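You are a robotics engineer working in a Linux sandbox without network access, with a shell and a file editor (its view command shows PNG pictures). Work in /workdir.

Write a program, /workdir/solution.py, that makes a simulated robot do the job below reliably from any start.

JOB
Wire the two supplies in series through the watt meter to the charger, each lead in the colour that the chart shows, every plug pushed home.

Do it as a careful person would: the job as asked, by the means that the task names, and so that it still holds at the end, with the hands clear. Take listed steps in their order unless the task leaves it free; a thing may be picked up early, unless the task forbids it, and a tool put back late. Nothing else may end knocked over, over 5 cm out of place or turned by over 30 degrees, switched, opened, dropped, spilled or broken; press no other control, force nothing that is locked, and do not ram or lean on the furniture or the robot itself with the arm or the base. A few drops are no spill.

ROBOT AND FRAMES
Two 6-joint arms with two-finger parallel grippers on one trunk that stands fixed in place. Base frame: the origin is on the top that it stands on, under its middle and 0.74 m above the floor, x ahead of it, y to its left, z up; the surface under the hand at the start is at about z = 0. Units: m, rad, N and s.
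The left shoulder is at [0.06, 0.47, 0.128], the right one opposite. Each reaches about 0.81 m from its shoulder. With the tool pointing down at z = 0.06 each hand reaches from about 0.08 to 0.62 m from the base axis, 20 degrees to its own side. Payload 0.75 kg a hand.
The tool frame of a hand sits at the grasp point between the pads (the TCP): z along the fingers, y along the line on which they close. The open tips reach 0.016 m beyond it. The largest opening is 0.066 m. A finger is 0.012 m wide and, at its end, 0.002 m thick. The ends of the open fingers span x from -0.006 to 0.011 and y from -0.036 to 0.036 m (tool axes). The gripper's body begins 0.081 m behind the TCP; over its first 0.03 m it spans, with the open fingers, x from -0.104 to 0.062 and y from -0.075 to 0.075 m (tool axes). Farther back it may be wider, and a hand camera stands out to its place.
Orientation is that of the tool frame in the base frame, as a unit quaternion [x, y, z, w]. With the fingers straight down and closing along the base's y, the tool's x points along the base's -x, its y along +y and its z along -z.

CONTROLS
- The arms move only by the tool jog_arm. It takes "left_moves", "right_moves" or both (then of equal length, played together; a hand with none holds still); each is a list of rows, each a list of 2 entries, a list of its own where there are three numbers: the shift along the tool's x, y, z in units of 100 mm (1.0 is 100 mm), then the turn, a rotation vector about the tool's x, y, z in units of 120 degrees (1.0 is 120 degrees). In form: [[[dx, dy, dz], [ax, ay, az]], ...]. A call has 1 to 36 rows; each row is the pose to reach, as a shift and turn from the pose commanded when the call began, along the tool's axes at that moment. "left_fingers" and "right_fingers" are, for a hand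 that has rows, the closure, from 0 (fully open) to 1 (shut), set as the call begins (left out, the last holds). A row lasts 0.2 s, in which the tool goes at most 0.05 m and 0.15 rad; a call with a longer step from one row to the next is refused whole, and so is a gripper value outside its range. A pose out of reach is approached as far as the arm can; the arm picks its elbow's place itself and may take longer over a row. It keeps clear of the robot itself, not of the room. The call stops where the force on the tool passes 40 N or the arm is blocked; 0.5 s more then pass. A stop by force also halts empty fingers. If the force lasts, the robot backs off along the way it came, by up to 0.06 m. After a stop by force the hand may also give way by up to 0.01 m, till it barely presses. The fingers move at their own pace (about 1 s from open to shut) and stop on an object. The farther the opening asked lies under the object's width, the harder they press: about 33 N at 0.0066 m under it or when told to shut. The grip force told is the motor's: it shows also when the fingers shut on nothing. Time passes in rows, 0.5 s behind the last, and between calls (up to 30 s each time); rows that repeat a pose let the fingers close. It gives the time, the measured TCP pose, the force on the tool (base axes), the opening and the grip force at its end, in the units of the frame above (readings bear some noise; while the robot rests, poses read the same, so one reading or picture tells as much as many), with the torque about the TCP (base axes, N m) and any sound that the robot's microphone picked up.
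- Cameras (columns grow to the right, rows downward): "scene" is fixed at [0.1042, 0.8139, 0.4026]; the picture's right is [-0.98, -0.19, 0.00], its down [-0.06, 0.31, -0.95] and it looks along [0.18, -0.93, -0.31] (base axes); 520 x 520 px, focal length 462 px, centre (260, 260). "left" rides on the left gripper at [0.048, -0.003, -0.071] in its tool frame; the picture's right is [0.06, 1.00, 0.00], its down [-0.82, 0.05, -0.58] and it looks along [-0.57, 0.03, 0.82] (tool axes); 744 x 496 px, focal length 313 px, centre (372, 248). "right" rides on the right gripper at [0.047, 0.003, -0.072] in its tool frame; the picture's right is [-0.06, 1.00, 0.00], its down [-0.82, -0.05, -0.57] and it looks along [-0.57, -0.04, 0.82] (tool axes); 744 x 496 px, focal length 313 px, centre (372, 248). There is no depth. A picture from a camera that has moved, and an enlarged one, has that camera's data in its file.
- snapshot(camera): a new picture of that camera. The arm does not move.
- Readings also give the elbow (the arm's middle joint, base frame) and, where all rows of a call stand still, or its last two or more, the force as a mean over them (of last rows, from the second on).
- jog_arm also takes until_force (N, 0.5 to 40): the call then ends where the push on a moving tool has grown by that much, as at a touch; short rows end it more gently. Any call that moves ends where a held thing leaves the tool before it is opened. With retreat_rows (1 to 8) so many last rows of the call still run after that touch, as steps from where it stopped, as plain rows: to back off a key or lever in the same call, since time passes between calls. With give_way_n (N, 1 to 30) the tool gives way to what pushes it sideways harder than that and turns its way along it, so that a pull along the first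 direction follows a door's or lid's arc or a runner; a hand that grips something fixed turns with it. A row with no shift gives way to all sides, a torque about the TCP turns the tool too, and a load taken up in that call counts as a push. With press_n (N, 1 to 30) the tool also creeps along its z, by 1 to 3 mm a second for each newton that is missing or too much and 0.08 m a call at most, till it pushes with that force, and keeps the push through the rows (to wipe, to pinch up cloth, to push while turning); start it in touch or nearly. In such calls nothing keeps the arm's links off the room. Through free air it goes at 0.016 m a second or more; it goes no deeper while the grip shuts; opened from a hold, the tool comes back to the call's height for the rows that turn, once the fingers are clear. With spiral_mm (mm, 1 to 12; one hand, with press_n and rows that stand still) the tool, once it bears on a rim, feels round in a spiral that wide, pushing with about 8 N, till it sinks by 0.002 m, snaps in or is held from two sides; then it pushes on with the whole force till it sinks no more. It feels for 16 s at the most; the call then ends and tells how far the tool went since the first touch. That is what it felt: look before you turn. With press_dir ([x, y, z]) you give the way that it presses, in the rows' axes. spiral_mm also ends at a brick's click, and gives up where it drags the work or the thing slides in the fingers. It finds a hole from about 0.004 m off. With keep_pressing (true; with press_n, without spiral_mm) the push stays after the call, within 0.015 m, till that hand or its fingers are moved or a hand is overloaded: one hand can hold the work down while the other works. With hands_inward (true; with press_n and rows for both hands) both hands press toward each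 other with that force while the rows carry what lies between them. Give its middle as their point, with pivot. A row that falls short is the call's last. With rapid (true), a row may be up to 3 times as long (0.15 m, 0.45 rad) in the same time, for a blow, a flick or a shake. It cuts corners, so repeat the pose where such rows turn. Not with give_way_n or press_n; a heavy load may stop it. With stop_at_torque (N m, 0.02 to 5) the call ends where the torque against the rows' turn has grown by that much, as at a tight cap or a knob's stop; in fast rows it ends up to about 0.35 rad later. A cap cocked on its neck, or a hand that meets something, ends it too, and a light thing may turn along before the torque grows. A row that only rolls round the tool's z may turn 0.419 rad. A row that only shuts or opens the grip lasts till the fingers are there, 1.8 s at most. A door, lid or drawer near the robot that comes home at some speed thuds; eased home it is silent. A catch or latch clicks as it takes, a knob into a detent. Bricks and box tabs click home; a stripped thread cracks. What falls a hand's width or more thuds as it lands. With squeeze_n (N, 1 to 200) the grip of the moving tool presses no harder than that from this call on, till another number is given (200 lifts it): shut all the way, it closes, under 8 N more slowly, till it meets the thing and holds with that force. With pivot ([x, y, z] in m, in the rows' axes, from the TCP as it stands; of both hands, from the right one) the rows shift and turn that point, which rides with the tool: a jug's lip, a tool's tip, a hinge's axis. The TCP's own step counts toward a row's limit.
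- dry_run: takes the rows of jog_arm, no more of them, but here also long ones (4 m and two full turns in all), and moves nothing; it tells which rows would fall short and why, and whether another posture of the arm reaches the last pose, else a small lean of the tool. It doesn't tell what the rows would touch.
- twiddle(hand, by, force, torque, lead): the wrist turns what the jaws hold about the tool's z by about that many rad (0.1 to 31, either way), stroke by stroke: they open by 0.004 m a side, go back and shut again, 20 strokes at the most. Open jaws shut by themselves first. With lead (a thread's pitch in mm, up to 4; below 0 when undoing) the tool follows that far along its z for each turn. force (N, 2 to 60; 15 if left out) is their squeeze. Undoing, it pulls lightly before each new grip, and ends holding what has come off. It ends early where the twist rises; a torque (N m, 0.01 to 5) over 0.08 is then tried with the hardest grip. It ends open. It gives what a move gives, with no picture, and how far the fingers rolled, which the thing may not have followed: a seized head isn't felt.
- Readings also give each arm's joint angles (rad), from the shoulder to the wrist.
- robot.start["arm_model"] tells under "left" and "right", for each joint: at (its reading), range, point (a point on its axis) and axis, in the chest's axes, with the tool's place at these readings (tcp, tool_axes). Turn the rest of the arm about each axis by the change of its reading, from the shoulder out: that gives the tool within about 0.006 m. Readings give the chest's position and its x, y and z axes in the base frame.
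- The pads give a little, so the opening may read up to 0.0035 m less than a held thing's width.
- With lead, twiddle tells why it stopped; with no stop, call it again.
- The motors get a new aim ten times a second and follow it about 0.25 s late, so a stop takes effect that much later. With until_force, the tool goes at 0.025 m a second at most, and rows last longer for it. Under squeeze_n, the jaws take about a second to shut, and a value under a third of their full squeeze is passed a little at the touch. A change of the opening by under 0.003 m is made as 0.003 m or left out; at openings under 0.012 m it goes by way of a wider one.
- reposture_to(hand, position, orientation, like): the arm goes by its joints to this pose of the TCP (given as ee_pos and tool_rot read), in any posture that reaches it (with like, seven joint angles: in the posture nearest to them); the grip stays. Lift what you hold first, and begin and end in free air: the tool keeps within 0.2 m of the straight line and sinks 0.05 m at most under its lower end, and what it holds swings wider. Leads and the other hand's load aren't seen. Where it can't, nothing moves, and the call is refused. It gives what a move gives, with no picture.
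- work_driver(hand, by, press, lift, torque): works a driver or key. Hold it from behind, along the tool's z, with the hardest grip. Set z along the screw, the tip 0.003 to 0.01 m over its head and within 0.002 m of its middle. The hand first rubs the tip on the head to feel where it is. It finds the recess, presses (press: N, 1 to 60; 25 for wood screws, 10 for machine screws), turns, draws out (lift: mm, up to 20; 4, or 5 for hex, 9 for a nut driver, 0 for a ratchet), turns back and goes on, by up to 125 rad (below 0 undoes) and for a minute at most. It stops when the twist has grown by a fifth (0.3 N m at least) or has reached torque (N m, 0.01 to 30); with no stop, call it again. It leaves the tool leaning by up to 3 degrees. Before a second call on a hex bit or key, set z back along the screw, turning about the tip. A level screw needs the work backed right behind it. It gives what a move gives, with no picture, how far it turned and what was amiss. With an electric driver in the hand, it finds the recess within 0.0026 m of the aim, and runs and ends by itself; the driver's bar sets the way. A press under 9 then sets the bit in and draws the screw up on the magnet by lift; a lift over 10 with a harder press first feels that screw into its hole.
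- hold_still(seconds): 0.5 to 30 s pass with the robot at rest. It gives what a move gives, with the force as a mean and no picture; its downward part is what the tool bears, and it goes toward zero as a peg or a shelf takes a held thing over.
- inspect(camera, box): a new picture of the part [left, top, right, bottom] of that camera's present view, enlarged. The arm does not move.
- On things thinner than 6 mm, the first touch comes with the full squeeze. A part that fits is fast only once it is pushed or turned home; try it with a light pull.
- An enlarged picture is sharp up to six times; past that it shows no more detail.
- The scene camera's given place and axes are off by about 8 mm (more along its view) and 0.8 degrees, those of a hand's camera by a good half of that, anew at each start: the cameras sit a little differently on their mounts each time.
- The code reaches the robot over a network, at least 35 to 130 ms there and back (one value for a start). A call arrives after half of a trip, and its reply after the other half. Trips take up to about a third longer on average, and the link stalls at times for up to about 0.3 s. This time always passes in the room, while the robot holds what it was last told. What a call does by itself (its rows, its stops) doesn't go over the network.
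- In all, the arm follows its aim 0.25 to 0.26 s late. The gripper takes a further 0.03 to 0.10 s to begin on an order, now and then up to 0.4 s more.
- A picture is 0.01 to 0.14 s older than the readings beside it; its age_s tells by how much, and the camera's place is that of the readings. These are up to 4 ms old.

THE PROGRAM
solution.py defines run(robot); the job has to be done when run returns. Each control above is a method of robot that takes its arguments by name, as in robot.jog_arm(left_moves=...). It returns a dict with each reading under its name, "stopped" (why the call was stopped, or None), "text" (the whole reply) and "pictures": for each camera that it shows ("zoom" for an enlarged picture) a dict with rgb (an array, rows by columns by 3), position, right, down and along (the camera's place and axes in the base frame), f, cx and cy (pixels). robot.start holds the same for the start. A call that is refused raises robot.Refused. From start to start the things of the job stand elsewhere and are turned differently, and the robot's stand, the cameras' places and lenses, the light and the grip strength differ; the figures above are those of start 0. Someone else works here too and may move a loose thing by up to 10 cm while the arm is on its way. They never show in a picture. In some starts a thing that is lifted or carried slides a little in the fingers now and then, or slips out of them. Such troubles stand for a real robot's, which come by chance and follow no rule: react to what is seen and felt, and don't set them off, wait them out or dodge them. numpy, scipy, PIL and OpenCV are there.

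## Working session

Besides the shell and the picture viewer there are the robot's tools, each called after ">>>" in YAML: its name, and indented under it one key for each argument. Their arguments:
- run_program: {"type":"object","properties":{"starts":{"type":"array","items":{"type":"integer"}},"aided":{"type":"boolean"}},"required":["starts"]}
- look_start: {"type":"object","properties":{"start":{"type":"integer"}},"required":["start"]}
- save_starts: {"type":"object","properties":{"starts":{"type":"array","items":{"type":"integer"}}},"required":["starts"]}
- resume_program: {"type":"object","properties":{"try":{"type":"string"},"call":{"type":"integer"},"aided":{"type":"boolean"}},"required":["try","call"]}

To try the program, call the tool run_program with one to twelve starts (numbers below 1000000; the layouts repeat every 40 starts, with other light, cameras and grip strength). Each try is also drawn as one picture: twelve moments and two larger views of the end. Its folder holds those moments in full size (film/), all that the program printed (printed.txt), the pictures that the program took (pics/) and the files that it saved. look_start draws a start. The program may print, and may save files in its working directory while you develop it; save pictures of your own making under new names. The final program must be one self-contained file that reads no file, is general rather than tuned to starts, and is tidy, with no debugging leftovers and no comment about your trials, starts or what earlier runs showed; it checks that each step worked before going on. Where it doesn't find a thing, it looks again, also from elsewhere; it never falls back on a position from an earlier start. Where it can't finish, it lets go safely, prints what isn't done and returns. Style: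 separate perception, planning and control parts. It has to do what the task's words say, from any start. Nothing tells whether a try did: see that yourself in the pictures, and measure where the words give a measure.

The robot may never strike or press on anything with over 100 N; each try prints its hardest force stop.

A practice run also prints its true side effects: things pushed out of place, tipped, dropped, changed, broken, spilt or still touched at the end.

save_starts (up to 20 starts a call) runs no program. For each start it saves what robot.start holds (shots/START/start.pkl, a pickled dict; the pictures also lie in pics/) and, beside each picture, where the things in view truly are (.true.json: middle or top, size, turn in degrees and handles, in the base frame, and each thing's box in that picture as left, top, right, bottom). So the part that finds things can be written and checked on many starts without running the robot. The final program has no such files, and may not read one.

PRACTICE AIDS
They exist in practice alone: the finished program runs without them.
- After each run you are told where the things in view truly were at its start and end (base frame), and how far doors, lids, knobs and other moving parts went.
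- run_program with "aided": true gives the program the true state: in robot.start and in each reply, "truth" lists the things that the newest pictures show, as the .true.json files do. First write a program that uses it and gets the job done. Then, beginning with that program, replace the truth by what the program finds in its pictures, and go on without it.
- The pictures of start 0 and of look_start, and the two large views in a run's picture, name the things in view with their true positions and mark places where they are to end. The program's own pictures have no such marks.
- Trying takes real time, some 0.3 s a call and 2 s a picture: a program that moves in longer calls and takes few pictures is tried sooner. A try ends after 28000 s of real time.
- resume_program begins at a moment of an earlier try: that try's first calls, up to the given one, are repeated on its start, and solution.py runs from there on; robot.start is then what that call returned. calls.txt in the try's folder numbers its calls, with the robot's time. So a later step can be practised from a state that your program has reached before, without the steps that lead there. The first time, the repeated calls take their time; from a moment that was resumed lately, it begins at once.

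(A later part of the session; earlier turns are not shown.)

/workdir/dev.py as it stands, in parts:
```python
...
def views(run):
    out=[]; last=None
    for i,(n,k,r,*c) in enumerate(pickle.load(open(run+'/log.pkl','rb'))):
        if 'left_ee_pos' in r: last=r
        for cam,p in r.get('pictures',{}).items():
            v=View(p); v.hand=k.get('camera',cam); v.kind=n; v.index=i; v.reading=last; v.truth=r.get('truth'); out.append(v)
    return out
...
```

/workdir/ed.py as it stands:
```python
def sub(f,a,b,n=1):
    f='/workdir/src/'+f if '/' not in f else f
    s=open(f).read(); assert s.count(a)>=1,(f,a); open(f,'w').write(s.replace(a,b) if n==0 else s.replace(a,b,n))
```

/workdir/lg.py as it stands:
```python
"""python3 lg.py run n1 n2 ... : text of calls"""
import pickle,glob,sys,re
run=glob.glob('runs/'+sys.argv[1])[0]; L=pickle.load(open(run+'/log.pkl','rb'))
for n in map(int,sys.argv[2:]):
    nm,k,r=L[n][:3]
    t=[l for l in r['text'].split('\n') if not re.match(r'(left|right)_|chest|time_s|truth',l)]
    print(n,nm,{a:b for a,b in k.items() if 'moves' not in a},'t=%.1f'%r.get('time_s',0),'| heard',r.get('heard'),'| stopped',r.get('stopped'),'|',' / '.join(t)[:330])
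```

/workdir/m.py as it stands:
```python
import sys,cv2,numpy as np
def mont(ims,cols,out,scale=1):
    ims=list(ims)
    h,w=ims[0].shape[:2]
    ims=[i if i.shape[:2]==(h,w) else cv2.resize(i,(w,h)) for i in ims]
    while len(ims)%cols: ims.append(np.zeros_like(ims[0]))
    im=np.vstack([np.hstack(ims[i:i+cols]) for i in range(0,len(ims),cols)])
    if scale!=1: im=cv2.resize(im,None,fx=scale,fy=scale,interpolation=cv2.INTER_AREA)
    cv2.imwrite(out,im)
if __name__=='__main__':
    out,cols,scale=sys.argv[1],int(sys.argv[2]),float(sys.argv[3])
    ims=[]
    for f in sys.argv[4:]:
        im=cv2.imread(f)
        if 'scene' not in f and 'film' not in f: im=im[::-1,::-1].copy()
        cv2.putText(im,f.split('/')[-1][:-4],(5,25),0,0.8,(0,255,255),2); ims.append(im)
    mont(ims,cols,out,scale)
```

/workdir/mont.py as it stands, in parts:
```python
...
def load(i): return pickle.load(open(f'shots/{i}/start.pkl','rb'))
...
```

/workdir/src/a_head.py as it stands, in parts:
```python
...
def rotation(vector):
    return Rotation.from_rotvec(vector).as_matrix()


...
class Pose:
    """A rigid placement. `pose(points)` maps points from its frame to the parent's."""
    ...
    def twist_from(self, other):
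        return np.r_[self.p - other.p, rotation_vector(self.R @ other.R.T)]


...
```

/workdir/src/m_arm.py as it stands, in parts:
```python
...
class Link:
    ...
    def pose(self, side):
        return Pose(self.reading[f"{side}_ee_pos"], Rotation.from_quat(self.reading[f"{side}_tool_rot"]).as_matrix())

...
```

View /workdir/tmp/a.png

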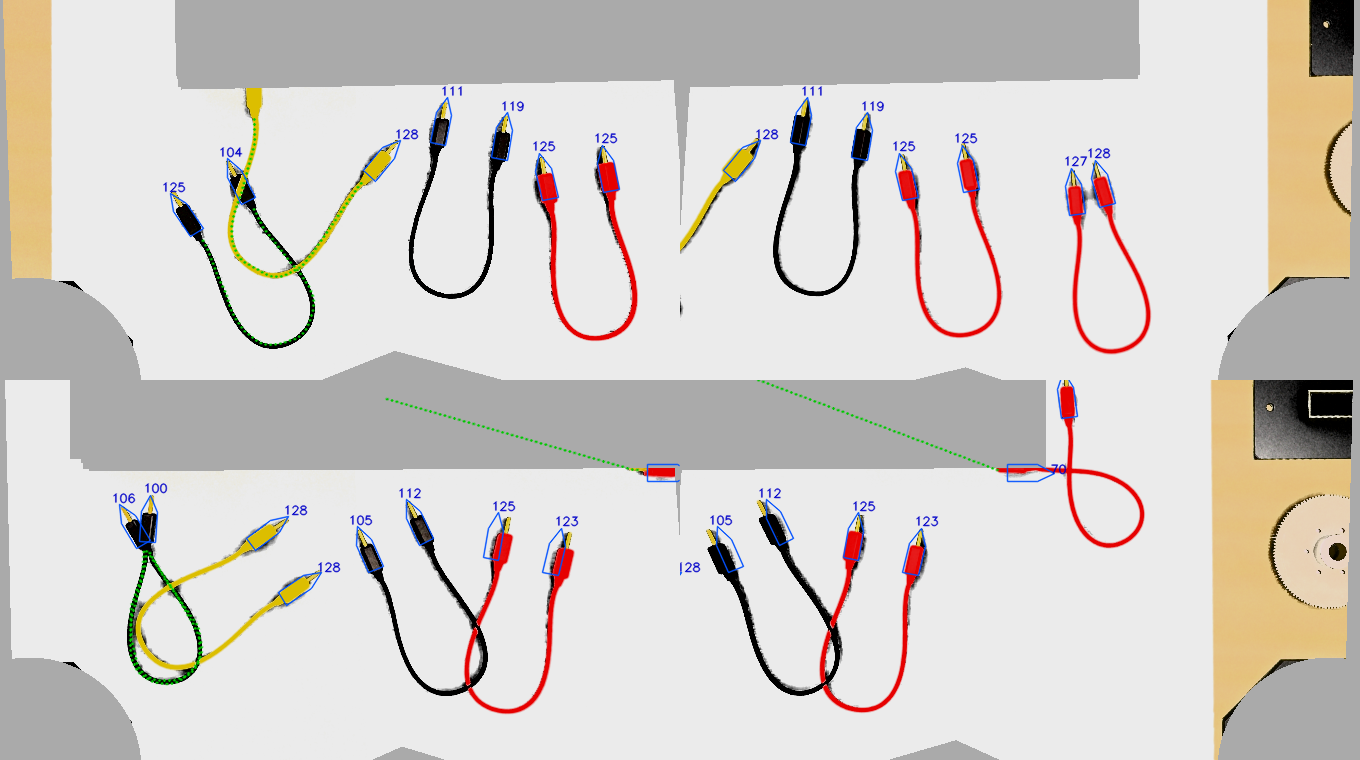

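>>> run_program:
  starts: [49,53,67,45,42,50]
  aided: true

```text
start 49: the program ran to its end; ended at 1009 s after 575 calls; force stops 0; side effects: none; picture: runs/020_start49/film.png
truly, at the start (base frame, m): yellow lead middle [0.19, 0.097, 0.005]; yellow banana plug middle [0.283, 0.145, 0.007], turned -82.0 degrees; yellow banana plug middle [0.296, 0.088, 0.007], turned -78.0 degrees; black lead middle [0.189, 0.261, 0.003]; black banana plug middle [0.295, 0.266, 0.007], turned -104.0 degrees; black banana plug middle [0.28, 0.206, 0.007], turned -104.0 degrees; red lead middle [0.2, -0.14, 0.003]; red banana plug middle [0.301, -0.107, 0.007], turned -89.0 degrees; red banana plug middle [0.303, -0.169, 0.007], turned -89.0 degrees; black lead middle [0.207, 0.046, 0.003]; black banana plug middle [0.313, 0.038, 0.007], turned -111.0 degrees; black banana plug middle [0.29, -0.02, 0.007], turned -112.0 degrees; red lead middle [0.196, -0.262, 0.003]; red banana plug middle [0.299, -0.238, 0.007], turned -94.0 degrees; red banana plug middle [0.296, -0.299, 0.007], turned -94.0 degrees; charging rig middle [0.46, 0.034, 0.043], turned -90.0 degrees
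truly, at the end (base frame, m): yellow lead middle [0.264, 0.23, 0.022]; yellow banana plug middle [0.363, 0.257, 0.042], turned -90.0 degrees; yellow banana plug middle [0.363, 0.202, 0.042], turned -90.0 degrees; black lead middle [0.273, 0.197, 0.029]; black banana plug middle [0.363, 0.297, 0.042], turned -90.0 degrees; black banana plug middle [0.362, 0.098, 0.042], turned -91.0 degrees; red lead middle [0.269, 0.105, 0.035]; red banana plug middle [0.362, 0.058, 0.042], turned 36.0 degrees; red banana plug middle [0.363, 0.162, 0.042], turned -90.0 degrees; black lead middle [0.264, -0.056, 0.024]; black banana plug middle [0.362, 0.006, 0.042], turned -90.0 degrees; black banana plug middle [0.361, -0.118, 0.042], turned -91.0 degrees; red lead middle [0.263, -0.096, 0.025]; red banana plug middle [0.362, -0.034, 0.042], turned -90.0 degrees; red banana plug middle [0.361, -0.158, 0.042], turned -91.0 degrees
result True
filled 10 steps 14 retries 0 again 0 ['324 the plug has turned too far in']

start 53: the program ran to its end; ended at 1122 s after 617 calls; force stops 2, the hardest at 54 N; side effects: none; picture: runs/020_start53/film.png
truly, at the start (base frame, m): yellow lead middle [0.159, 0.104, 0.005]; yellow banana plug middle [0.242, 0.172, 0.007], turned -66.0 degrees; yellow banana plug middle [0.264, 0.114, 0.007], turned -69.0 degrees; black lead middle [0.155, 0.237, 0.003]; black banana plug middle [0.229, 0.313, 0.007], turned -61.0 degrees; black banana plug middle [0.259, 0.259, 0.007], turned -61.0 degrees; red lead middle [0.165, -0.095, 0.003]; red banana plug middle [0.26, -0.047, 0.007], turned -80.0 degrees; red banana plug middle [0.271, -0.108, 0.007], turned -80.0 degrees; black lead middle [0.209, 0.053, 0.003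]; black banana plug middle [0.315, 0.059, 0.007], turned -104.0 degrees; black banana plug middle [0.301, -0.002, 0.007], turned -102.0 degrees; red lead middle [0.146, -0.26, 0.003]; red banana plug middle [0.243, -0.215, 0.007], turned -82.0 degrees; red banana plug middle [0.251, -0.276, 0.007], turned -82.0 degrees; charging rig middle [0.452, 0.021, 0.043], turned -89.0 degrees
truly, at the end (base frame, m): yellow lead middle [0.237, 0.204, 0.022]; yellow banana plug middle [0.336, 0.233, 0.042], turned -89.0 degrees; yellow banana plug middle [0.337, 0.178, 0.042], turned -89.0 degrees; black lead middle [0.246, 0.171, 0.029]; black banana plug middle [0.334, 0.273, 0.042], turned -88.0 degrees; black banana plug middle [0.339, 0.074, 0.042], turned -89.0 degrees; red lead middle [0.165, -0.095, 0.003]; red banana plug middle [0.26, -0.047, 0.007], turned -80.0 degrees; red banana plug middle [0.271, -0.108, 0.007], turned -80.0 degrees; black lead middle [0.244, -0.082, 0.026]; black banana plug middle [0.341, -0.018, 0.042], turned -88.0 degrees; black banana plug middle [0.345, -0.142, 0.042], turned -89.0 degrees; red lead middle [0.246, -0.122, 0.024]; red banana plug middle [0.342, -0.058, 0.042], turned -88.0 degrees; red banana plug middle [0.345, -0.182, 0.042], turned -89.0 degrees
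result False
filled 7 steps 20 retries 2 again 0 ['213 the lead slipped out of the ha', "267 the fingers didn't shut on the", '365 the socket was not made out', '424 the socket was not made out', '426 the lead snagged', '437 the plug is not where it was']

start 67: the program ran to its end; ended at 1147 s after 646 calls; force stops 0; side effects: none; picture: runs/020_start67/film.png
truly, at the start (base frame, m): yellow lead middle [0.133, 0.119, 0.003]; yellow banana plug middle [0.235, 0.147, 0.007], turned -91.0 degrees; yellow banana plug middle [0.234, 0.085, 0.007], turned -91.0 degrees; black lead middle [0.17, 0.268, 0.003]; black banana plug middle [0.26, 0.325, 0.007], turned -75.0 degrees; black banana plug middle [0.276, 0.265, 0.007], turned -75.0 degrees; red lead middle [0.17, -0.112, 0.003]; red banana plug middle [0.273, -0.085, 0.007], turned -92.0 degrees; red banana plug middle [0.271, -0.147, 0.007], turned -92.0 degrees; black lead middle [0.212, 0.015, 0.003]; black banana plug middle [0.316, 0.035, 0.007], turned -96.0 degrees; black banana plug middle [0.31, -0.026, 0.007], turned -96.0 degrees; red lead middle [0.14, -0.277, 0.003]; red banana plug middle [0.214, -0.2, 0.007], turned -61.0 degrees; red banana plug middle [0.244, -0.255, 0.007], turned -61.0 degrees; charging rig middle [0.459, 0.057, 0.043], turned -91.0 degrees
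truly, at the end (base frame, m): yellow lead middle [0.266, 0.257, 0.025]; yellow banana plug middle [0.366, 0.282, 0.042], turned -91.0 degrees; yellow banana plug middle [0.365, 0.227, 0.042], turned -91.0 degrees; black lead middle [0.276, 0.224, 0.025]; black banana plug middle [0.367, 0.321, 0.042], turned -91.0 degrees; black banana plug middle [0.362, 0.123, 0.042], turned -92.0 degrees; red lead middle [0.269, 0.132, 0.035]; red banana plug middle [0.361, 0.082, 0.042], turned -5.0 degrees; red banana plug middle [0.363, 0.186, 0.042], turned -91.0 degrees; black lead middle [0.264, -0.012, 0.03]; black banana plug middle [0.36, 0.03, 0.042], turned -91.0 degrees; black banana plug middle [0.357, -0.093, 0.042], turned -92.0 degrees; red lead middle [0.258, -0.069, 0.029]; red banana plug middle [0.359, -0.009, 0.042], turned -91.0 degrees; red banana plug middle [0.355, -0.133, 0.042], turned -92.0 degrees
result True
filled 10 steps 16 retries 0 again 0 ['218 the lead snagged', '220 in clear a pose is out of the ', '221 in clear a pose is out of the ', '242 the lead snagged', '244 in clear a pose is out of the ', '356 the socket was not made out']

start 45: the program ran to its end; ended at 1351 s after 764 calls; force stops 1, the hardest at 40 N; side effects: none; picture: runs/020_start45/film.png
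truly, at the start (base frame, m): yellow lead middle [0.204, 0.304, 0.006]; yellow banana plug middle [0.282, 0.236, 0.007], turned -148.0 degrees; yellow banana plug middle [0.239, 0.203, 0.007], turned -145.0 degrees; black lead middle [0.208, 0.308, 0.028]; black banana plug middle [0.278, 0.379, 0.007], turned -55.0 degrees; black banana plug middle [0.312, 0.317, 0.009], turned 6.0 degrees; red lead middle [0.176, -0.011, 0.003]; red banana plug middle [0.283, -0.003, 0.007], turned -103.0 degrees; red banana plug middle [0.268, -0.063, 0.007], turned -103.0 degrees; black lead middle [0.17, 0.083, 0.003]; black banana plug middle [0.263, 0.132, 0.007], turned -78.0 degrees; black banana plug middle [0.276, 0.072, 0.007], turned -79.0 degrees; red lead middle [0.319, -0.243, 0.003]; red banana plug middle [0.425, -0.227, 0.007], turned -98.0 degrees; red banana plug middle [0.416, -0.288, 0.007], turned -98.0 degrees; charging rig middle [0.451, 0.112, 0.043], turned -90.0 degrees
truly, at the end (base frame, m): yellow lead middle [0.252, 0.305, 0.027]; yellow banana plug middle [0.351, 0.333, 0.042], turned -90.0 degrees; yellow banana plug middle [0.353, 0.278, 0.042], turned -90.0 degrees; black lead middle [0.264, 0.272, 0.025]; black banana plug middle [0.352, 0.373, 0.042], turned -89.0 degrees; black banana plug middle [0.352, 0.174, 0.042], turned -92.0 degrees; red lead middle [0.253, 0.181, 0.028]; red banana plug middle [0.353, 0.238, 0.042], turned -90.0 degrees; red banana plug middle [0.353, 0.134, 0.042], turned -90.0 degrees; black lead middle [0.256, 0.025, 0.021]; black banana plug middle [0.353, 0.082, 0.042], turned -89.0 degrees; black banana plug middle [0.353, -0.042, 0.042], turned -90.0 degrees; red lead middle [0.246, 0.046, 0.023]; red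 banana plug middle [0.243, -0.039, 0.01], turned -139.0 degrees; red banana plug middle [0.354, 0.042, 0.042], turned -90.0 degrees
result False
filled 9 steps 20 retries 2 again 0 ['220 the plug has turned too far in', '294 the plug has turned too far in', '509 the socket was not made out', '552 the lead slipped out of the ha', '633 the plug is not where it was', "648 the fingers didn't shut on the"]

start 42: the program ran to its end; ended at 1151 s after 657 calls; force stops 0; side effects: none; picture: runs/020_start42/film.png
truly, at the start (base frame, m): yellow lead middle [0.19, 0.106, 0.003]; yellow banana plug middle [0.276, 0.17, 0.007], turned -71.0 degrees; yellow banana plug middle [0.295, 0.112, 0.007], turned -68.0 degrees; black lead middle [0.144, 0.242, 0.003]; black banana plug middle [0.24, 0.289, 0.007], turned -81.0 degrees; black banana plug middle [0.25, 0.228, 0.007], turned -81.0 degrees; red lead middle [0.151, -0.08, 0.003]; red banana plug middle [0.254, -0.055, 0.007], turned -93.0 degrees; red banana plug middle [0.251, -0.117, 0.007], turned -93.0 degrees; black lead middle [0.192, 0.026, 0.004]; black banana plug middle [0.294, 0.054, 0.007], turned -90.0 degrees; black banana plug middle [0.293, 0.004, 0.007], turned -85.0 degrees; red lead middle [0.193, -0.268, 0.003]; red banana plug middle [0.281, -0.209, 0.007], turned -73.0 degrees; red banana plug middle [0.299, -0.268, 0.007], turned -73.0 degrees; charging rig middle [0.457, 0.046, 0.043], turned -88.0 degrees
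truly, at the end (base frame, m): yellow lead middle [0.256, 0.216, 0.028]; yellow banana plug middle [0.349, 0.269, 0.042], turned -88.0 degrees; yellow banana plug middle [0.35, 0.214, 0.042], turned -88.0 degrees; black lead middle [0.278, 0.215, 0.046]; black banana plug middle [0.348, 0.309, 0.042], turned -88.0 degrees; black banana plug middle [0.355, 0.11, 0.042], turned -88.0 degrees; red lead middle [0.273, 0.079, 0.03]; red banana plug middle [0.351, 0.174, 0.042], turned -87.0 degrees; red banana plug middle [0.357, 0.07, 0.042], turned -87.0 degrees; black lead middle [0.274, -0.012, 0.028]; black banana plug middle [0.358, 0.018, 0.042], turned -88.0 degrees; black banana plug middle [0.363, -0.106, 0.042], turned -88.0 degrees; red lead middle [0.273, -0.055, 0.033]; red banana plug middle [0.36, -0.022, 0.042], turned -88.0 degrees; red banana plug middle [0.364, -0.145, 0.042], turned -89.0 degrees
result False
filled 9 steps 20 retries 0 again 0 ['300 the lead snagged', '331 the lead snagged', "409 the fingers didn't shut on the", '430 the plug has turned too far in', '494 the lead snagged', '496 in clear a pose is out of the ']

start 50: the program ran to its end; ended at 1029 s after 582 calls; force stops 0; side effects: none; picture: runs/020_start50/film.png
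truly, at the start (base frame, m): yellow lead middle [0.196, 0.099, 0.003]; yellow banana plug middle [0.294, 0.149, 0.007], turned -77.0 degrees; yellow banana plug middle [0.299, 0.085, 0.007], turned -80.0 degrees; black lead middle [0.277, 0.335, 0.003]; black banana plug middle [0.377, 0.371, 0.007], turned -87.0 degrees; black banana plug middle [0.38, 0.31, 0.007], turned -87.0 degrees; red lead middle [0.2, -0.097, 0.003]; red banana plug middle [0.302, -0.067, 0.007], turned -90.0 degrees; red banana plug middle [0.302, -0.129, 0.007], turned -90.0 degrees; black lead middle [0.202, -0.04, 0.029]; black banana plug middle [0.287, 0.014, 0.009], turned -148.0 degrees; black banana plug middle [0.302, -0.043, 0.007], turned -163.0 degrees; red lead middle [0.21, -0.245, 0.003]; red banana plug middle [0.313, -0.219, 0.007], turned -93.0 degrees; red banana plug middle [0.31, -0.281, 0.007], turned -93.0 degrees; charging rig middle [0.463, -0.022, 0.043], turned -91.0 degrees
truly, at the end (base frame, m): yellow lead middle [0.268, 0.174, 0.022]; yellow banana plug middle [0.368, 0.202, 0.042], turned -91.0 degrees; yellow banana plug middle [0.367, 0.147, 0.042], turned -91.0 degrees; black lead middle [0.278, 0.143, 0.025]; black banana plug middle [0.368, 0.241, 0.042], turned -90.0 degrees; black banana plug middle [0.365, 0.043, 0.042], turned -91.0 degrees; red lead middle [0.267, 0.046, 0.024]; red banana plug middle [0.366, 0.107, 0.042], turned -91.0 degrees; red banana plug middle [0.364, 0.003, 0.042], turned -91.0 degrees; black lead middle [0.266, -0.103, 0.028]; black banana plug middle [0.364, -0.049, 0.042], turned -90.0 degrees; black banana plug middle [0.363, -0.173, 0.042], turned -87.0 degrees; red lead middle [0.266, -0.149, 0.023]; red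 banana plug middle [0.364, -0.089, 0.042], turned -90.0 degrees; red banana plug middle [0.363, -0.213, 0.042], turned -91.0 degrees
result True
filled 10 steps 14 retries 0 again 0 ['428 the lead snagged', '452 the lead snagged']
```

```bash
cd /workdir; cat sh.py tr.py; for s in 49 67 50; do echo == $s; grep -E "STEP|SETBACK|snag|RETRY|AGAIN|no rim|cable open" runs/020_start$s/notes.txt | cut -c1-130; done
```

```text
"""python3 sh.py run cols scale n1 n2 ... : montage of the pictures taken at these calls (upright)"""
from dev import *
run=glob.glob('runs/'+sys.argv[1])[0]; L=pickle.load(open(run+'/log.pkl','rb')); ims=[]
for n in map(int,sys.argv[4:]):
    p=list(L[n][2]['pictures'].values())[0]; im=np.ascontiguousarray(p['rgb'][::-1,::-1,2::-1]); cv2.putText(im,str(n),(5,30),0,1,(0,255,255),2); ims.append(im)
mont(ims,int(sys.argv[2]),'tmp/a.png',float(sys.argv[3]))
"""python3 tr.py run n... : truth of rig and of the plugs near the panel (mm, rig frame: gap, nearest socket, dy, dz)"""
import pickle,glob,sys,numpy as np
S={"S1-":0.2625,"S1+":0.2225,"S2-":0.1675,"S2+":0.1275,"IN-":0.0638,"IN+":0.0238,"OUT-":-0.028,"OUT+":-0.068,"CH-":-0.152,"CH+":-0.192}
def state(truth):
    rig=[t for t in truth if t['name']=='charging rig']
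    if not rig: return 'no rig'
    rig=rig[0]; yaw=np.radians(rig['yaw']+90); c=np.array(rig['centre']); R=np.array([[np.cos(yaw),-np.sin(yaw),0],[np.sin(yaw),np.cos(yaw),0],[0,0,1]])
    out='rig %d %d %.0f |'%(c[0]*1000,c[1]*1000,rig['yaw']+90)
    for t in truth:
        if 'plug' in t['name']:
            p=(np.array(t['centre'])-c*[1,1,0])@R+[0.086,0,0]
            if p[2]>0.025 and p[0]>-0.06:
                k=min(S,key=lambda k:abs(S[k]-p[1])); out+=' %s@%s(%.0f,%.0f,%.0f y%d t%d)'%(t['name'][0],k,(p[0]+0.0106)*1000,(p[1]-S[k])*1000,(p[2]-0.042)*1000,t['yaw']+90,t['tilt']-90)
    return out
if __name__=='__main__':
    run=glob.glob('runs/'+sys.argv[1])[0]; L=pickle.load(open(run+'/log.pkl','rb'))
    for n in map(int,sys.argv[2:]): print(n,state(L[n][2]['truth']))
== 49
39 STEP right black [289.0 -12.0] -22 charger - cost 0.56 [18, 15, 0, 0, 28]
77 STEP left black [313.5 21.5] 37 meter out - cost -3.85 [18, 15, 0, 0, 28]
117 STEP right red [298.0 -234.5] -2 meter out + cost 0.58 [18, 15, 0, 0, 28]
175 STEP right red [273.0 -216.5] -58 charger + cost -3.97 [18, 15, 0, 0, 28]
222 STEP left black [279.5 206.0] -13 meter in - cost 0.85 [18, 15, 0, 0, 28]
260 STEP left black [298.5 253.0] 45 supply 1 - cost -3.96 [18, 15, 0, 0, 28]
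309 STEP left yellow [284.0 144.0] 15 supply 1 + cost 0.57 [15, 0, 0, 0, 28]
324 SETBACK the plug has turned too far in the fingers
343 STEP left yellow [278.5 143.0] 13 supply 1 + cost 0.89 [12, 15, 0, 0, 21]
385 STEP left yellow [304.5 105.5] -42 drag[203. 184.][ 0. 60.] cost -0.67 [0, 0, 0, 0, 20]
389 cable opening 0.0027
402 STEP left yellow [278.5 140.5] -58 supply 2 - cost -3.05 [24, 15, 0, 0, 21]
439 STEP right red [297.0 -167.5] 2 drag[ 227. -174.][-18. -30.] cost 2.78 [0, 0, 0, 0, 20]
443 cable opening 0.0027
455 STEP right red [286.0 -207.0] -12 spot[269.  60.] cost 2.36 [18, 15, 0, 0, 28]
485 STEP left red [260.0 59.0] 12 supply 2 + cost 0.17 [18, 15, 0, 0, 28]
526 STEP left red [258.5 58.5] -77 meter in + cost -4.00 [18, 15, 0, 0, 28]
== 67
39 STEP left black [278.5 264.5] 13 meter in - cost 0.04 [18, 15, 0, 0, 28]
83 STEP left black [261.0 294.5] 63 supply 1 - cost -4.00 [18, 15, 0, 0, 28]
119 STEP left yellow [234.5 149.0] 2 supply 1 + cost 0.04 [18, 15, 0, 0, 28]
159 STEP left yellow [244.0 100.5] -75 supply 2 - cost -3.92 [18, 15, 0, 0, 28]
209 STEP left red [273.0 -82.0] 0 supply 2 + cost 0.21 [18, 15, 0, 0, 28]
217 snag [4.0 -14.0 1.0] [270.1 -87.5 65.5]
218 SETBACK the lead snagged
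220 SETBACK in clear a pose is out of the left arm's reach
221 SETBACK in clear a pose is out of the left arm's reach
234 STEP left red [267.5 -84.5] -2 supply 2 + cost 0.42 [18, 15, 0, 0, 28]
241 snag [5.0 -17.0 -0.0] [270.3 -86.4 34.0]
242 SETBACK the lead snagged
244 SETBACK in clear a pose is out of the left arm's reach
257 STEP right black [305.5 -24.5] -8 charger - cost 0.66 [18, 15, 0, 0, 28]
295 STEP left black [317.5 31.5] 25 meter out - cost -3.89 [18, 15, 0, 0, 28]
331 STEP right red [211.0 -203.0] 30 meter out + cost 0.40 [18, 15, 0, 0, 28]
356 SETBACK the socket was not made out
381 STEP right red [215.0 -198.5] 32 meter out + cost 1.10 [18, 15, 0, 0, 28]
435 STEP right red [263.5 -187.0] -57 charger + cost -3.88 [18, 15, 0, 0, 28]
472 STEP right red [269.5 -146.0] -3 spot[268.  60.] cost 2.57 [18, 15, 0, 0, 21]
500 STEP left red [255.5 57.0] -3 supply 2 + cost 0.38 [18, 15, 0, 0, 28]
543 STEP left red [240.0 0.0] -58 meter in + cost -1.97 [15, 15, 0, 0, 21]
558 SETBACK the plug has turned too far in the fingers
577 STEP left red [242.5 48.0] -81 drag[233.  86.][ 0. 35.] cost -1.13 [0, 0, 0, 0, 20]
581 cable opening 0.0026
593 STEP left red [240.0 83.0] -88 meter in + cost -3.52 [15, 15, 0, 0, 28]
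== 50
39 STEP left yellow [287.5 149.5] 17 supply 1 + cost 0.03 [18, 15, 0, 0, 28]
86 STEP left yellow [305.5 90.5] -37 supply 2 - cost -3.93 [18, 15, 0, 0, 28]
134 STEP right red [307.5 -213.0] -2 meter out + cost 0.17 [18, 15, 0, 0, 28]
199 STEP right red [298.5 -242.0] -47 charger + cost -3.96 [18, 15, 0, 0, 28]
234 STEP left black [373.5 313.0] 3 meter in - cost 0.22 [18, 27, 0, 0, 28]
285 STEP left black [276.5 216.0] 57 drag[256. 181.][-18. -30.] cost -1.18 [0, 0, 0, 0, 20]
289 cable opening 0.0023
301 STEP left black [261.0 187.5] 60 supply 1 - cost -3.59 [18, 15, 0, 0, 28]
339 STEP right black [299.5 -40.5] 5 charger - cost 0.98 [18, 15, 0, 0, 21]
381 STEP right black [270.0 2.0] 60 meter out - cost -3.99 [18, 15, 0, 0, 28]
420 STEP left red [300.0 -65.5] 0 supply 2 + cost 0.90 [24, 15, 0, 0, 21]
427 snag [4.0 -14.0 -1.0] [292.8 -64.7 35.3]
428 SETBACK the lead snagged
442 STEP left red [300.0 -65.5] 0 supply 2 + cost 0.70 [18, 15, 0, 0, 21]
451 snag [4.0 -13.0 2.0] [299.7 -67.7 78.5]
452 SETBACK the lead snagged
466 STEP left red [297.0 -68.0] -3 supply 2 + cost 1.50 [18, 27, 0, 0, 21]
521 STEP right red [330.5 -85.0] -32 drag[219. -18.][ 0. 60.] cost 0.53 [0, 0, 0, 0, 20]
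525 cable opening 0.0008
538 STEP left red [279.5 -75.0] -54 meter in + cost -3.31 [18, 15, 0, 0, 21]
```

```bash
cd /workdir && for s in 53 45 42; do echo == $s; grep -E "STEP|SETBACK|snag|RETRY|AGAIN|no rim|cable open" runs/020_start$s/notes.txt | cut -c1-110 | sed 's/SETBACK/SB/; s/STEP //'; done; grep -E "^55[0-9] " runs/020_start67/notes.txt; grep -E "^3(4[5-9]|5[0-6]) " runs/020_start67/notes.txt
```

```text
== 53
39 right red [247.5 -217.0] 8 meter out + cost 0.39 [18, 15, 0, 0, 28]
81 right red [259.5 -229.5] -63 charger + cost -4.00 [18, 15, 0, 0, 28]
118 left yellow [245.0 168.5] 21 supply 1 + cost 0.28 [18, 15, 0, 0, 28]
156 left yellow [281.0 115.5] -43 supply 2 - cost -3.94 [18, 15, 0, 0, 28]
204 left black [228.0 311.0] 33 supply 1 - cost 0.71 [18, 15, 0, 0, 28]
213 SB the lead slipped out of the hand
226 left black [237.0 314.5] 32 supply 1 - cost 1.04 [18, 15, 0, 0, 28]
261 left black [329.0 233.0] 0 meter in - cost -1.14 [24, 27, 24, 0, 28]
267 SB the fingers didn't shut on the plug alone
276 right black [301.5 -1.5] -13 charger - cost 1.11 [18, 15, 0, 0, 28]
325 right black [304.0 21.0] 43 meter out - cost -3.89 [18, 15, 0, 0, 28]
352 RETRY
361 no rim None
363 no rim None
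365 no rim None
365 SB the socket was not made out
383 right black [303.0 21.0] 45 meter out - cost -3.33 [24, 15, 0, 0, 28]
411 RETRY
420 no rim None
422 no rim None
424 no rim None
424 SB the socket was not made out
425 snag [5.0 0.0 -20.0] [333.4 -17.3 57.1]
426 SB the lead snagged
435 right black [348.0 -0.5] 3 meter out - cost -3.52 [21, 15, 0, 0, 21]
437 SB the plug is not where it was
445 left black [338.0 254.0] 7 drag[244. 222.][-30.  52.] cost -0.03 [0, 0, 0, 0, 20]
450 cable opening 0.003
470 right black [281.5 -33.5] -2 meter out - cost -3.20 [12, 15, 0, 0, 28]
472 SB the plug is not where it was
480 right black [347.0 -1.0] 3 meter out - cost -2.42 [18, 15, -12, 0, 28]
482 SB the plug is not where it was
490 right black [245.0 -37.0] -172 drag[305. -33.][18. 30.] cost -0.40 [0, 0, 0, 0, 20]
492 SB the cable is not where it was
500 right black [245.5 -38.0] -170 drag[295. -33.][ 0. 35.] cost 0.46 [0, 0, 0, 0, 20]
502 SB the cable is not where it was
510 right black [240.0 -38.0] 15 meter out - cost -1.39 [24, 15, 0, 0, 28]
512 SB the plug is not where it was
532 left black [323.5 259.0] 32 drag[255. 219.][-30. -52.] cost -0.53 [0, 0, 0, 0, 20]
536 cable opening 0.0027
549 left black [295.5 137.5] -39 meter in - cost -3.95 [18, 15, 0, 0, 28]
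564 no rim None
566 no rim None
568 no rim None
568 SB the socket was not made out
586 left black [297.0 138.0] -30 meter in - cost -3.40 [24, 15, 0, 0, 28]
== 45
39 right black [280.0 70.0] 10 charger - cost 0.24 [18, 15, 0, 0, 28]
76 left black [270.0 129.5] 55 meter out - cost -4.00 [18, 15, 0, 0, 28]
112 left black [313.0 316.0] 5 meter in - cost 0.33 [18, 15, 0, 0, 28]
158 left black [281.0 368.0] 48 supply 1 - cost -3.99 [18, 15, 0, 0, 28]
205 left yellow [300.0 231.0] -68 supply 1 + cost 0.14 [18, 15, 0, 0, 28]
220 SB the plug has turned too far in the fingers
239 left yellow [302.0 225.5] -67 supply 1 + cost 0.39 [18, 15, 0, 0, 28]
279 left yellow [239.5 203.0] -62 supply 2 - cost -3.05 [12, 0, 12, 0, 21]
294 SB the plug has turned too far in the fingers
313 left yellow [243.5 204.5] -62 drag[192. 279.][-35.   0.] cost -0.93 [0, 0, 0, 0, 20]
317 cable opening 0.003
329 left yellow [207.5 209.0] -78 supply 2 - cost -3.99 [18, 15, 0, 0, 28]
369 left red [285.5 2.0] -10 supply 2 + cost 0.07 [18, 15, 0, 0, 28]
417 left red [299.5 48.0] -32 meter in + cost -3.95 [18, 15, 0, 0, 28]
455 right red [429.0 -225.5] -6 meter out + cost 0.55 [18, 15, 12, 0, 28]
496 RETRY
509 SB the socket was not made out
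541 right red [421.0 -217.0] 5 charger + cost 2.12 [18, 15, 12, 0, 28]
552 SB the lead slipped out of the hand
565 right red [383.0 -202.5] 15 drag[ 315. -219.][-18. -30.] cost 2.84 [0, 0, 0, 0, 20]
569 cable opening 0.003
581 right red [346.0 -183.0] 67 meter out + cost 1.16 [24, 15, 0, -12, 28]
629 right red [235.0 -43.5] -100 charger + cost -3.13 [12, 0, -12, 0, 28]
633 SB the plug is not where it was
641 right red [235.0 -43.5] -100 charger + cost -2.79 [12, 15, 24, 0, 28]
648 SB the fingers didn't shut on the plug alone
658 right red [255.5 -41.5] -92 charger + cost -2.04 [12, 0, 0, 0, 21]
672 SB the plug has turned too far in the fingers
690 right red [272.0 -49.5] -83 charger + cost -3.06 [12, 0, 0, 0, 21]
696 SB the fingers didn't shut on the plug alone
705 right red [261.0 -47.5] -83 charger + cost -2.98 [15, 0, 0, 0, 28]
743 RETRY
747 no rim {'charger -': (0.6923452179973232)}
749 no rim {'charger -': (0.5830486926391221), 'charger +': (0.35048768389327795)}
751 no rim {'charger -': (0.5276522852179818), 'charger +': (0.3146173278242271)}
751 SB the socket was not made out
== 42
39 right black [293.5 1.0] 5 charger - cost 0.52 [18, 15, 0, 0, 28]
78 left black [302.0 47.0] 48 meter out - cost -3.93 [18, 15, 0, 0, 28]
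115 left yellow [277.5 168.5] 24 supply 1 + cost 0.52 [18, 15, 0, 0, 28]
165 left yellow [304.5 120.5] -39 supply 2 - cost -3.99 [18, 15, 0, 0, 28]
204 left black [251.5 229.5] 6 meter in - cost 0.06 [18, 15, 0, 0, 28]
246 left black [254.0 291.5] 58 supply 1 - cost -3.96 [18, 15, 0, 0, 28]
292 left red [255.0 -52.5] 0 supply 2 + cost 0.32 [21, 15, 0, 0, 28]
299 snag [2.0 -13.0 -2.0] [254.9 -53.6 33.6]
300 SB the lead snagged
314 left red [259.0 -51.0] 0 supply 2 + cost 0.78 [18, 15, 0, 0, 28]
330 snag [12.0 -25.0 -5.0] [293.3 98.7 85.2]
331 SB the lead snagged
347 right red [284.0 -210.0] 18 meter out + cost 1.47 [18, 15, 0, 0, 28]
403 right red [287.5 -190.5] -53 charger + cost -4.00 [18, 15, 0, 0, 28]
409 SB the fingers didn't shut on the plug alone
418 right red [288.5 -180.5] -53 charger + cost -3.69 [18, 15, 0, 0, 28]
430 SB the plug has turned too far in the fingers
446 right red [300.5 -181.5] -55 charger + cost -3.33 [18, 15, 0, 0, 28]
486 left red [254.0 -97.0] 3 meter in + cost 1.77 [18, 27, 0, 0, 28]
493 snag [2.0 -14.0 0.0] [253.3 -105.4 42.7]
494 SB the lead snagged
496 SB in clear a pose is out of the left arm's reach
497 SB in clear a pose is out of the left arm's reach
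510 left red [255.5 -100.5] 2 meter in + cost 2.46 [18, 15, -12, 0, 28]
555 left red [339.5 45.5] -12 supply 2 + cost 3.24 [24, 15, 0, 12, 21]
559 SB the plug is not where it was
567 left red [344.5 57.0] -6 drag[217.  48.][-17.  30.] cost 1.08 [0, 0, 0, 0, 20]
571 cable opening 0.0027
583 left red [319.5 118.5] 28 drag[258.  86.][-30. -18.] cost -1.09 [0, 0, 0, 0, 20]
587 cable opening 0.0027
599 left red [292.5 118.0] 42 supply 2 + cost -2.76 [24, 27, 0, 12, 28]
632 SB the right arm was stopped
633 snag [13.0 -14.0 -27.0] [343.0 174.9 59.7]
634 SB the lead snagged
643 left red [353.0 173.0] 5 supply 2 + cost -3.01 [21, 15, 12, 0, 21]
645 SB the plug is not where it was
653 left red [353.0 173.0] 5 supply 2 + cost -2.23 [21, 27, 12, 0, 21]
655 SB the plug is not where it was
558 in hand [0.79, 1.0, 0.77]
558 held [1.2 0.2 13.2] -14.4
558 SETBACK the plug has turned too far in the fingers
350 in hand [0.88, 0.94, 0.16]
350 held [-12.8 -0.2 14.8] -6.311
352 in hand [0.85, 0.94, 0.87]
352 held [-12.7 -0.2 15.2] -9.637
352 tip [-12.8 1.3 -0.0] axis [0.0 -3.1]
354 in hand [0.89, 1.0, 0.98]
354 held [-12.5 -0.2 15.0] -9.881
354 tip [-9.5 -1.4 -6.2] axis [-0.09 -0.60]
356 in hand [0.86, 1.0, 0.65]
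356 held [-12.9 -0.2 14.6] -2.707
356 tip [-7.0 -2.6 1.5] axis [-0.4 7.2]
356 SETBACK the socket was not made out
```

```bash
cd /workdir && awk '$1>=336 && $1<=376' runs/020_start53/notes.txt | cut -c1-130; python3 tr.py 020_start53 338 344 348 350 352 356 359 361 366 370 | cut -c1-220 | sed 's/ y@[^)]*)//g; s/ r@[^)]*)//g'; python3 lg.py 020_start53 351 352 | cut -c1-300
```

```text
337 in hand [0.76, 0.88, 0.76]
337 held [-9.3 0.1 16.3] -15.86
339 in hand [0.8, 0.94, 0.84]
339 held [-9.4 0.1 16.5] -15.81
339 tip [-8.2 0.7 1.0] axis [-0.13 0.07]
340 come [-2.1 -0.7 -0.1]
341 push 5 [0.4 -0.5 6.7] [-7.0 -5.0 2.0] 6 True
342 come [-1.9 -0.3 -0.8]
343 push 4 [3.7 -0.0 -0.2] [-7.0 -9.0 -2.0] 6 True
344 push w2 [5.7 0.5 -0.1]
345 push 10 [7.8 0.6 -0.0] [-11.0 -8.0 -2.0] 6 True
346 push 12.5 [10.3 0.6 -0.4] [-10.0 -6.0 -1.0] 6 True
347 push 15 [10.9 0.7 -0.3] [-18.0 -12.0 -1.0] 6 True
348 push 17.5 [11.4 0.7 -0.4] [-18.0 -8.0 0.0] 6 True
349 push 20 [11.8 0.8 -0.1] [-20.0 -11.0 -1.0] 6 True
350 push 22.5 [12.2 0.8 -0.2] [-22.0 -9.0 -2.0] 6 True
351 push 25 [12.5 1.1 -0.4] [-23.0 -8.0 -2.0] 6 False
352 RETRY
361 in hand [0.66, 0.59, 0.86]
361 held [-9.6 0.2 17.3] -17.41
361 no rim None
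363 in hand [0.62, 0.44, 0.94]
363 held [-9.5 0.2 17.3] -17.38
363 no rim None
365 in hand [0.7, 0.22, 0.85]
365 held [-9.9 0.2 16.7] -14.69
365 no rim None
365 SETBACK the socket was not made out
375 panel [12.1 9.9 -1.0 -0.1 -0.3 -0.5] [1.00 1.00 0.90 0.90 0.70 0.70]
375 gap meter out - black ((0.1), (-2.5))
375 state meter out - False None
338 rig 452 21 1 | b@S1-(-2,0,0 y1 t0) b@OUT-(-27,1,1 y1 t0) b@CH-(-2,-0,0 y1 t0)
344 rig 452 21 1 | b@S1-(-2,0,0 y1 t0) b@OUT-(-12,-0,0 y1 t0) b@CH-(-2,-0,0 y1 t0)
348 rig 452 21 1 | b@S1-(-2,0,0 y1 t0) b@OUT-(-7,-0,0 y1 t0) b@CH-(-2,-0,0 y1 t0)
350 rig 452 21 1 | b@S1-(-2,0,0 y1 t0) b@OUT-(-6,-0,0 y0 t0) b@CH-(-1,-0,0 y1 t0)
352 rig 452 21 1 | b@S1-(-2,0,0 y1 t0) b@OUT-(-4,1,0 y0 t0) b@CH-(-1,-0,0 y1 t0)
356 rig 452 21 1 | b@S1-(-2,0,0 y1 t0) b@OUT-(-2,-0,0 y2 t1) b@CH-(-1,-0,0 y1 t0)
359 rig 439 13 1 | b@S1-(-4,-1,0 y1 t0) b@CH-(-1,-1,0 y1 t0)
361 rig 439 13 1 | b@S1-(-4,-1,0 y1 t0) b@OUT-(-23,-6,8 y0 t-3) b@CH-(-1,-1,0 y1 t0)
366 rig 439 13 1 | b@S1-(-4,-1,0 y1 t0) b@OUT-(-20,-6,29 y0 t0) b@CH-(-1,-1,0 y1 t0)
370 rig 439 13 1 | b@S1-(-4,-1,0 y1 t0) b@CH-(-1,-1,0 y1 t0)
351 jog_arm {} t=612.9 | heard None | stopped None | right joints allow a turn about the tool's z of: [1.745, -4.189] / stops so far: 1, the hardest at 54 N
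352 jog_arm {} t=614.5 | heard None | stopped None | right joints allow a turn about the tool's z of: [1.745, -4.189] / stops so far: 1, the hardest at 54 N
```

```bash
cd /workdir && cat lg.py; python3 - <<'EOF'
import pickle,glob,numpy as np
for run in sorted(glob.glob('/workdir/runs/020_*')):
    L=pickle.load(open(run+'/log.pkl','rb'))
    for i,(n,k,r) in enumerate(L):
        t=r.get('text','')
        odd=[l for l in t.split('\n') if not any(l.startswith(p) for p in ('time_s','left_','right_','chest','stops so far','left joints allow','right joints allow','heard: snap')) and l.strip()]
        if n=='jog_arm' and odd and ('53' in run or '42' in run or '45' in run): print(run[-2:],i,r['stopped'],' / '.join(odd)[:230])
EOF
```

```text
"""python3 lg.py run n1 n2 ... : text of calls"""
import pickle,glob,sys,re
run=glob.glob('runs/'+sys.argv[1])[0]; L=pickle.load(open(run+'/log.pkl','rb'))
for n in map(int,sys.argv[2:]):
    nm,k,r=L[n][:3]
    t=[l for l in r['text'].split('\n') if not re.match(r'(left|right)_|chest|time_s|truth',l)]
    print(n,nm,{a:b for a,b in k.items() if 'moves' not in a},'t=%.1f'%r.get('time_s',0),'| heard',r.get('heard'),'| stopped',r.get('stopped'),'|',' / '.join(t)[:330])
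45 502 None heard: pop
45 552 stopped in row 5 (right hand): the held thing left the tool; the commanded pose is now the measured one stopped in row 5 (right hand): the held thing left the tool; the commanded pose is now the measured one
45 739 stopped in row 3 (right hand): the force on the tool passed its limit at 40 N (the readings are from after the stop); the commanded pose is now the measured one stopped in row 3 (right hand): the force on the tool passed its limit at 40 N (the readings are from after the stop); the commanded pose is now the measured one
53 213 stopped in row 4 (left hand): the held thing left the tool; the commanded pose is now the measured one stopped in row 4 (left hand): the held thing left the tool; the commanded pose is now the measured one
53 267 stopped in row 1 (left hand): the force on the tool passed its limit at 54 N (the readings are from after the stop); the commanded pose is now the measured one stopped in row 1 (left hand): the force on the tool passed its limit at 54 N (the readings are from after the stop); the commanded pose is now the measured one
53 358 None heard: pop
53 412 stopped in row 4 (right hand): the force on the tool passed its limit at 40 N (the readings are from after the stop); the commanded pose is now the measured one stopped in row 4 (right hand): the force on the tool passed its limit at 40 N (the readings are from after the stop); the commanded pose is now the measured one
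53 417 stopped in row 5 (right hand): the arm was blocked; the commanded pose is now the measured one stopped in row 5 (right hand): the arm was blocked; the commanded pose is now the measured one
```

```bash
cd /workdir && cat > tmp/q.py <<'EOF'
from dev import *
def commands(L):
    def pose(r,s): return Pose(r[s+'_ee_pos'],Rotation.from_quat(r[s+'_tool_rot']).as_matrix())
    C={s:pose(L[0][2],s) for s in SIDES}; out=[dict(C)]; M=[dict(C)]; last=L[0][2]
    for n,k,r in L[1:]:
        if 'left_ee_pos' in r: last=r
        if n=='jog_arm':
            for s in SIDES:
                if s+'_moves' in k:
                    a,b=k[s+'_moves'][-1]; C[s]=C[s]@Pose(np.array(a)*.1,rotation(np.array(b)*120*DEG))
            if r['stopped']: C={s:pose(r,s) for s in SIDES}
        out.append(dict(C)); M.append({s:pose(last,s) for s in SIDES})
    return out,M
if __name__=='__main__':
    L=pickle.load(open('runs/020_start53/log.pkl','rb')); C,M=commands(L)
    for i in (260,266,267,268,270,272,277,279,290,300,326,330,338,342,343,346,350,351,352,353,356):
        print(i,*[(C[i][s].twist_from(M[i][s])*np.repeat([1000,1/DEG],3)).round(1) for s in SIDES], np.round(L[i][2].get('right_wrist_force',0)))
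EOF
python3 - < tmp/q.py
```

```text
260 [-2.7 -0.2  1.9 -0.5 -0.4  0.4] [-0.6 -0.2 -0.4 -0.2  0.3  0.1] 0
266 [ -0.7  -3.9 -10.   -0.9   0.7  -1. ] [-0.6 -0.3  0.1 -0.1  0.2  0. ] [1. 0. 2.]
267 [0. 0. 0. 0. 0. 0.] [0. 0. 0. 0. 0. 0.] [0. 0. 1.]
268 [ 0.3  0.   0.2 -0.1 -0.2 -0.1] [ 0.1  0.1 -0.1  0.   0.   0. ] [1. 0. 1.]
270 [-0.9  2.4  2.4 -0.5 -0.7  0.3] [0.1 0.1 0.  0.  0.  0. ] [ 1. -0.  1.]
272 [-1.5  2.1  1.2 -0.3 -0.2  0.2] [0.1 0.1 0.  0.  0.  0. ] 0
277 [-1.4  1.9  1.7 -0.3 -0.3  0.1] [ 1.6 -2.9  6.4  0.8 -0.1 -0.1] [0. 3. 1.]
279 [-1.4  1.8  1.6 -0.3 -0.3  0.1] [ 1.  -1.6  6.1  0.9 -0.4  0. ] [0. 3. 0.]
290 [-1.   1.4  0.9 -0.3 -0.1  0.1] [ 0.3 -0.6  4.1  0.4 -0.3  0.1] [-0. -1. -2.]
300 [-0.7  1.2  0.6 -0.3 -0.1  0. ] [15.6 -7.3  4.9  0.6 -1.2 -1.3] [-11.  -5.  -3.]
326 [-1.5  0.8  0.6 -0.5 -0.4  0.1] [-0.6 -0.8  3.5  0.8 -0.1 -0.3] [ 1. -1. -1.]
330 [-1.5  0.8  0.6 -0.5 -0.5 -0.1] [-1.  -0.   3.8  0.8 -0.1 -0.2] [ 0. -1.  1.]
338 [-1.4  0.7  0.6 -0.4 -0.5  0. ] [-1.6 -2.2  5.2  0.5 -0.3  0.1] [3. 6. 0.]
342 [-1.4  0.6  0.5 -0.4 -0.5  0. ] [ 3.7 -1.5  1.9  0.3 -0.1 -0.1] [ -6. -10.   0.]
343 [-1.4  0.6  0.5 -0.4 -0.5  0. ] [10.4 -6.   3.2  0.3 -0.4 -1.1] [-7. -9. -2.]
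346 [-1.3  0.6  0.5 -0.4 -0.5  0. ] [ 30.8 -16.7   6.6   0.7  -1.7  -2.7] [-10.  -6.  -1.]
350 [-1.3  0.6  0.4 -0.4 -0.5  0. ] [ 56.2 -30.2  10.4   0.9  -3.3  -4.7] [-22.  -9.  -2.]
351 [-1.3  0.6  0.4 -0.4 -0.5  0. ] [ 62.  -33.9  11.6   1.   -3.6  -5.4] [-23.  -8.  -2.]
352 [-1.3  0.6  0.4 -0.4 -0.5  0. ] [ 58.6 -35.1  17.6   1.1  -3.8  -5.1] [-12.  10.  -1.]
353 [-1.3  0.5  0.3 -0.4 -0.5  0. ] [ 58.  -35.3  17.6   1.   -3.4  -5.4] [-12.  11.  -3.]
356 [-1.3  0.5  0.3 -0.4 -0.5  0. ] [  8.4 -19.3  10.5  -1.   -0.1  -2.6] [ 11.  25. -10.]
```

```bash
cd /workdir && awk '($1>=404 && $1<=430) || ($1>=610 && $1<=657)' runs/020_start42/notes.txt | grep -vE "pairings|bench|close fits|in hand" | cut -c1-120; python3 tr.py 020_start42 630 632 634 640 656| sed 's/ y@[^)]*)//g; s/ b@[^)]*)//g'; python3 lg.py 020_start42 632 | cut -c1-200;  grep -l "short by" runs/*/printed.txt | head -3; python3 sh.py 020_start42 3 0.6 405 407 428 635 636 644
```

```text
405 plug at [-0.94 1.40 0.36] [0.24 0.62 0.68]
406 miss [34.5 -18.3 0.5]
407 plug at [-0.82 1.28 -0.56] [1.37 0.52 0.91]
408 miss [31.1 -18.4 5.0]
409 opening 0
409 SETBACK the fingers didn't shut on the plug alone
418 STEP right red [288.5 -180.5] -53 charger + cost -3.69 [18, 15, 0, 0, 28]
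420 plug at [-0.61 -0.75 0.53] [-0.21 0.61 -0.56]
421 miss [15.4 -6.0 -3.5]
422 plug at [-0.42 -0.26 -0.15] [-0.98 0.56 -0.50]
423 miss [11.2 -6.6 -0.1]
424 opening 0.0119
430 held [-0.2 -0.2 12.9] -16.61
430 SETBACK the plug has turned too far in the fingers
612 held [-15.1 0.6 23.1] -28.02
614 held [-15.3 0.6 23.3] -28.21
614 tip [-8.0 3.2 -4.1] axis [0.02 -0.49]
616 held [-15.7 0.7 23.8] -27.51
616 tip [-7.7 1.1 -2.5] axis [-0.09 0.36]
617 come [-0.44 -0.97 -0.12]
618 push 5 [2.2 0.5 6.6] [-8.0 6.0 1.0] 9 True
619 come [-0.44 -0.23 -0.01]
620 push 4 [3.7 0.0 0.3] [-4.0 4.0 1.0] 9 True
621 push w2 [5.7 0.1 0.3]
622 push 10 [7.6 0.0 0.3] [-11.0 4.0 -1.0] 9 True
623 push 12.5 [10.8 0.2 0.3] [-14.0 6.0 -2.0] 9 True
624 push 15 [11.7 -0.2 0.1] [-18.0 8.0 1.0] 9 True
625 push 17.5 [12.3 0.1 0.0] [-21.0 8.0 1.0] 9 True
626 push 20 [12.6 -0.1 0.1] [-22.0 8.0 1.0] 9 True
627 push 22.5 [13.1 -0.2 0.3] [-23.0 4.0 2.0] 9 True
632 SETBACK the right arm was stopped
633 snag [13.0 -14.0 -27.0] [343.0 174.9 59.7]
634 SETBACK the lead snagged
643 STEP left red [353.0 173.0] 5 supply 2 + cost -3.01 [21, 15, 12, 0, 21]
645 SETBACK the plug is not where it was
653 STEP left red [353.0 173.0] 5 supply 2 + cost -2.23 [21, 27, 12, 0, 21]
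655 SETBACK the plug is not where it was
630 rig 458 49 2 | r@S2+(-3,0,0 y2 t0) r@OUT+(-2,-1,0 y2 t0) r@CH+(-2,0,0 y1 t0)
632 rig 458 49 2 | r@S2+(-3,0,0 y2 t0) r@OUT+(-2,-1,0 y2 t0) r@CH+(-2,0,0 y1 t0)
634 rig 456 50 2 | r@S2+(-4,0,0 y2 t0) r@OUT+(-2,-1,0 y2 t0) r@CH+(-2,0,0 y1 t0)
640 no rig
656 rig 456 50 2 | r@S2+(-4,0,0 y3 t0) r@OUT+(-2,-1,0 y2 t0) r@CH+(-2,0,0 y1 t0)
632 jog_arm {'right_fingers': 0.0} t=1103.0 | heard None | stopped None | right joints allow a turn about the tool's z of: [0.524, -5.411]
runs/004_start0/printed.txtTraceback (most recent call last):
  File "/workdir/sh.py", line 5, in <module>
    p=list(L[n][2]['pictures'].values())[0]; im=np.ascontiguousarray(p['rgb'][::-1,::-1,2::-1]); cv2.putText(im,str(n),(5,30),0,1,(0,255,255),2); ims.append(im)
      ~~~~~~~~~~~~~~~~~~~~~~~~~~~~~~~~~~^^^
IndexError: list index out of range
```

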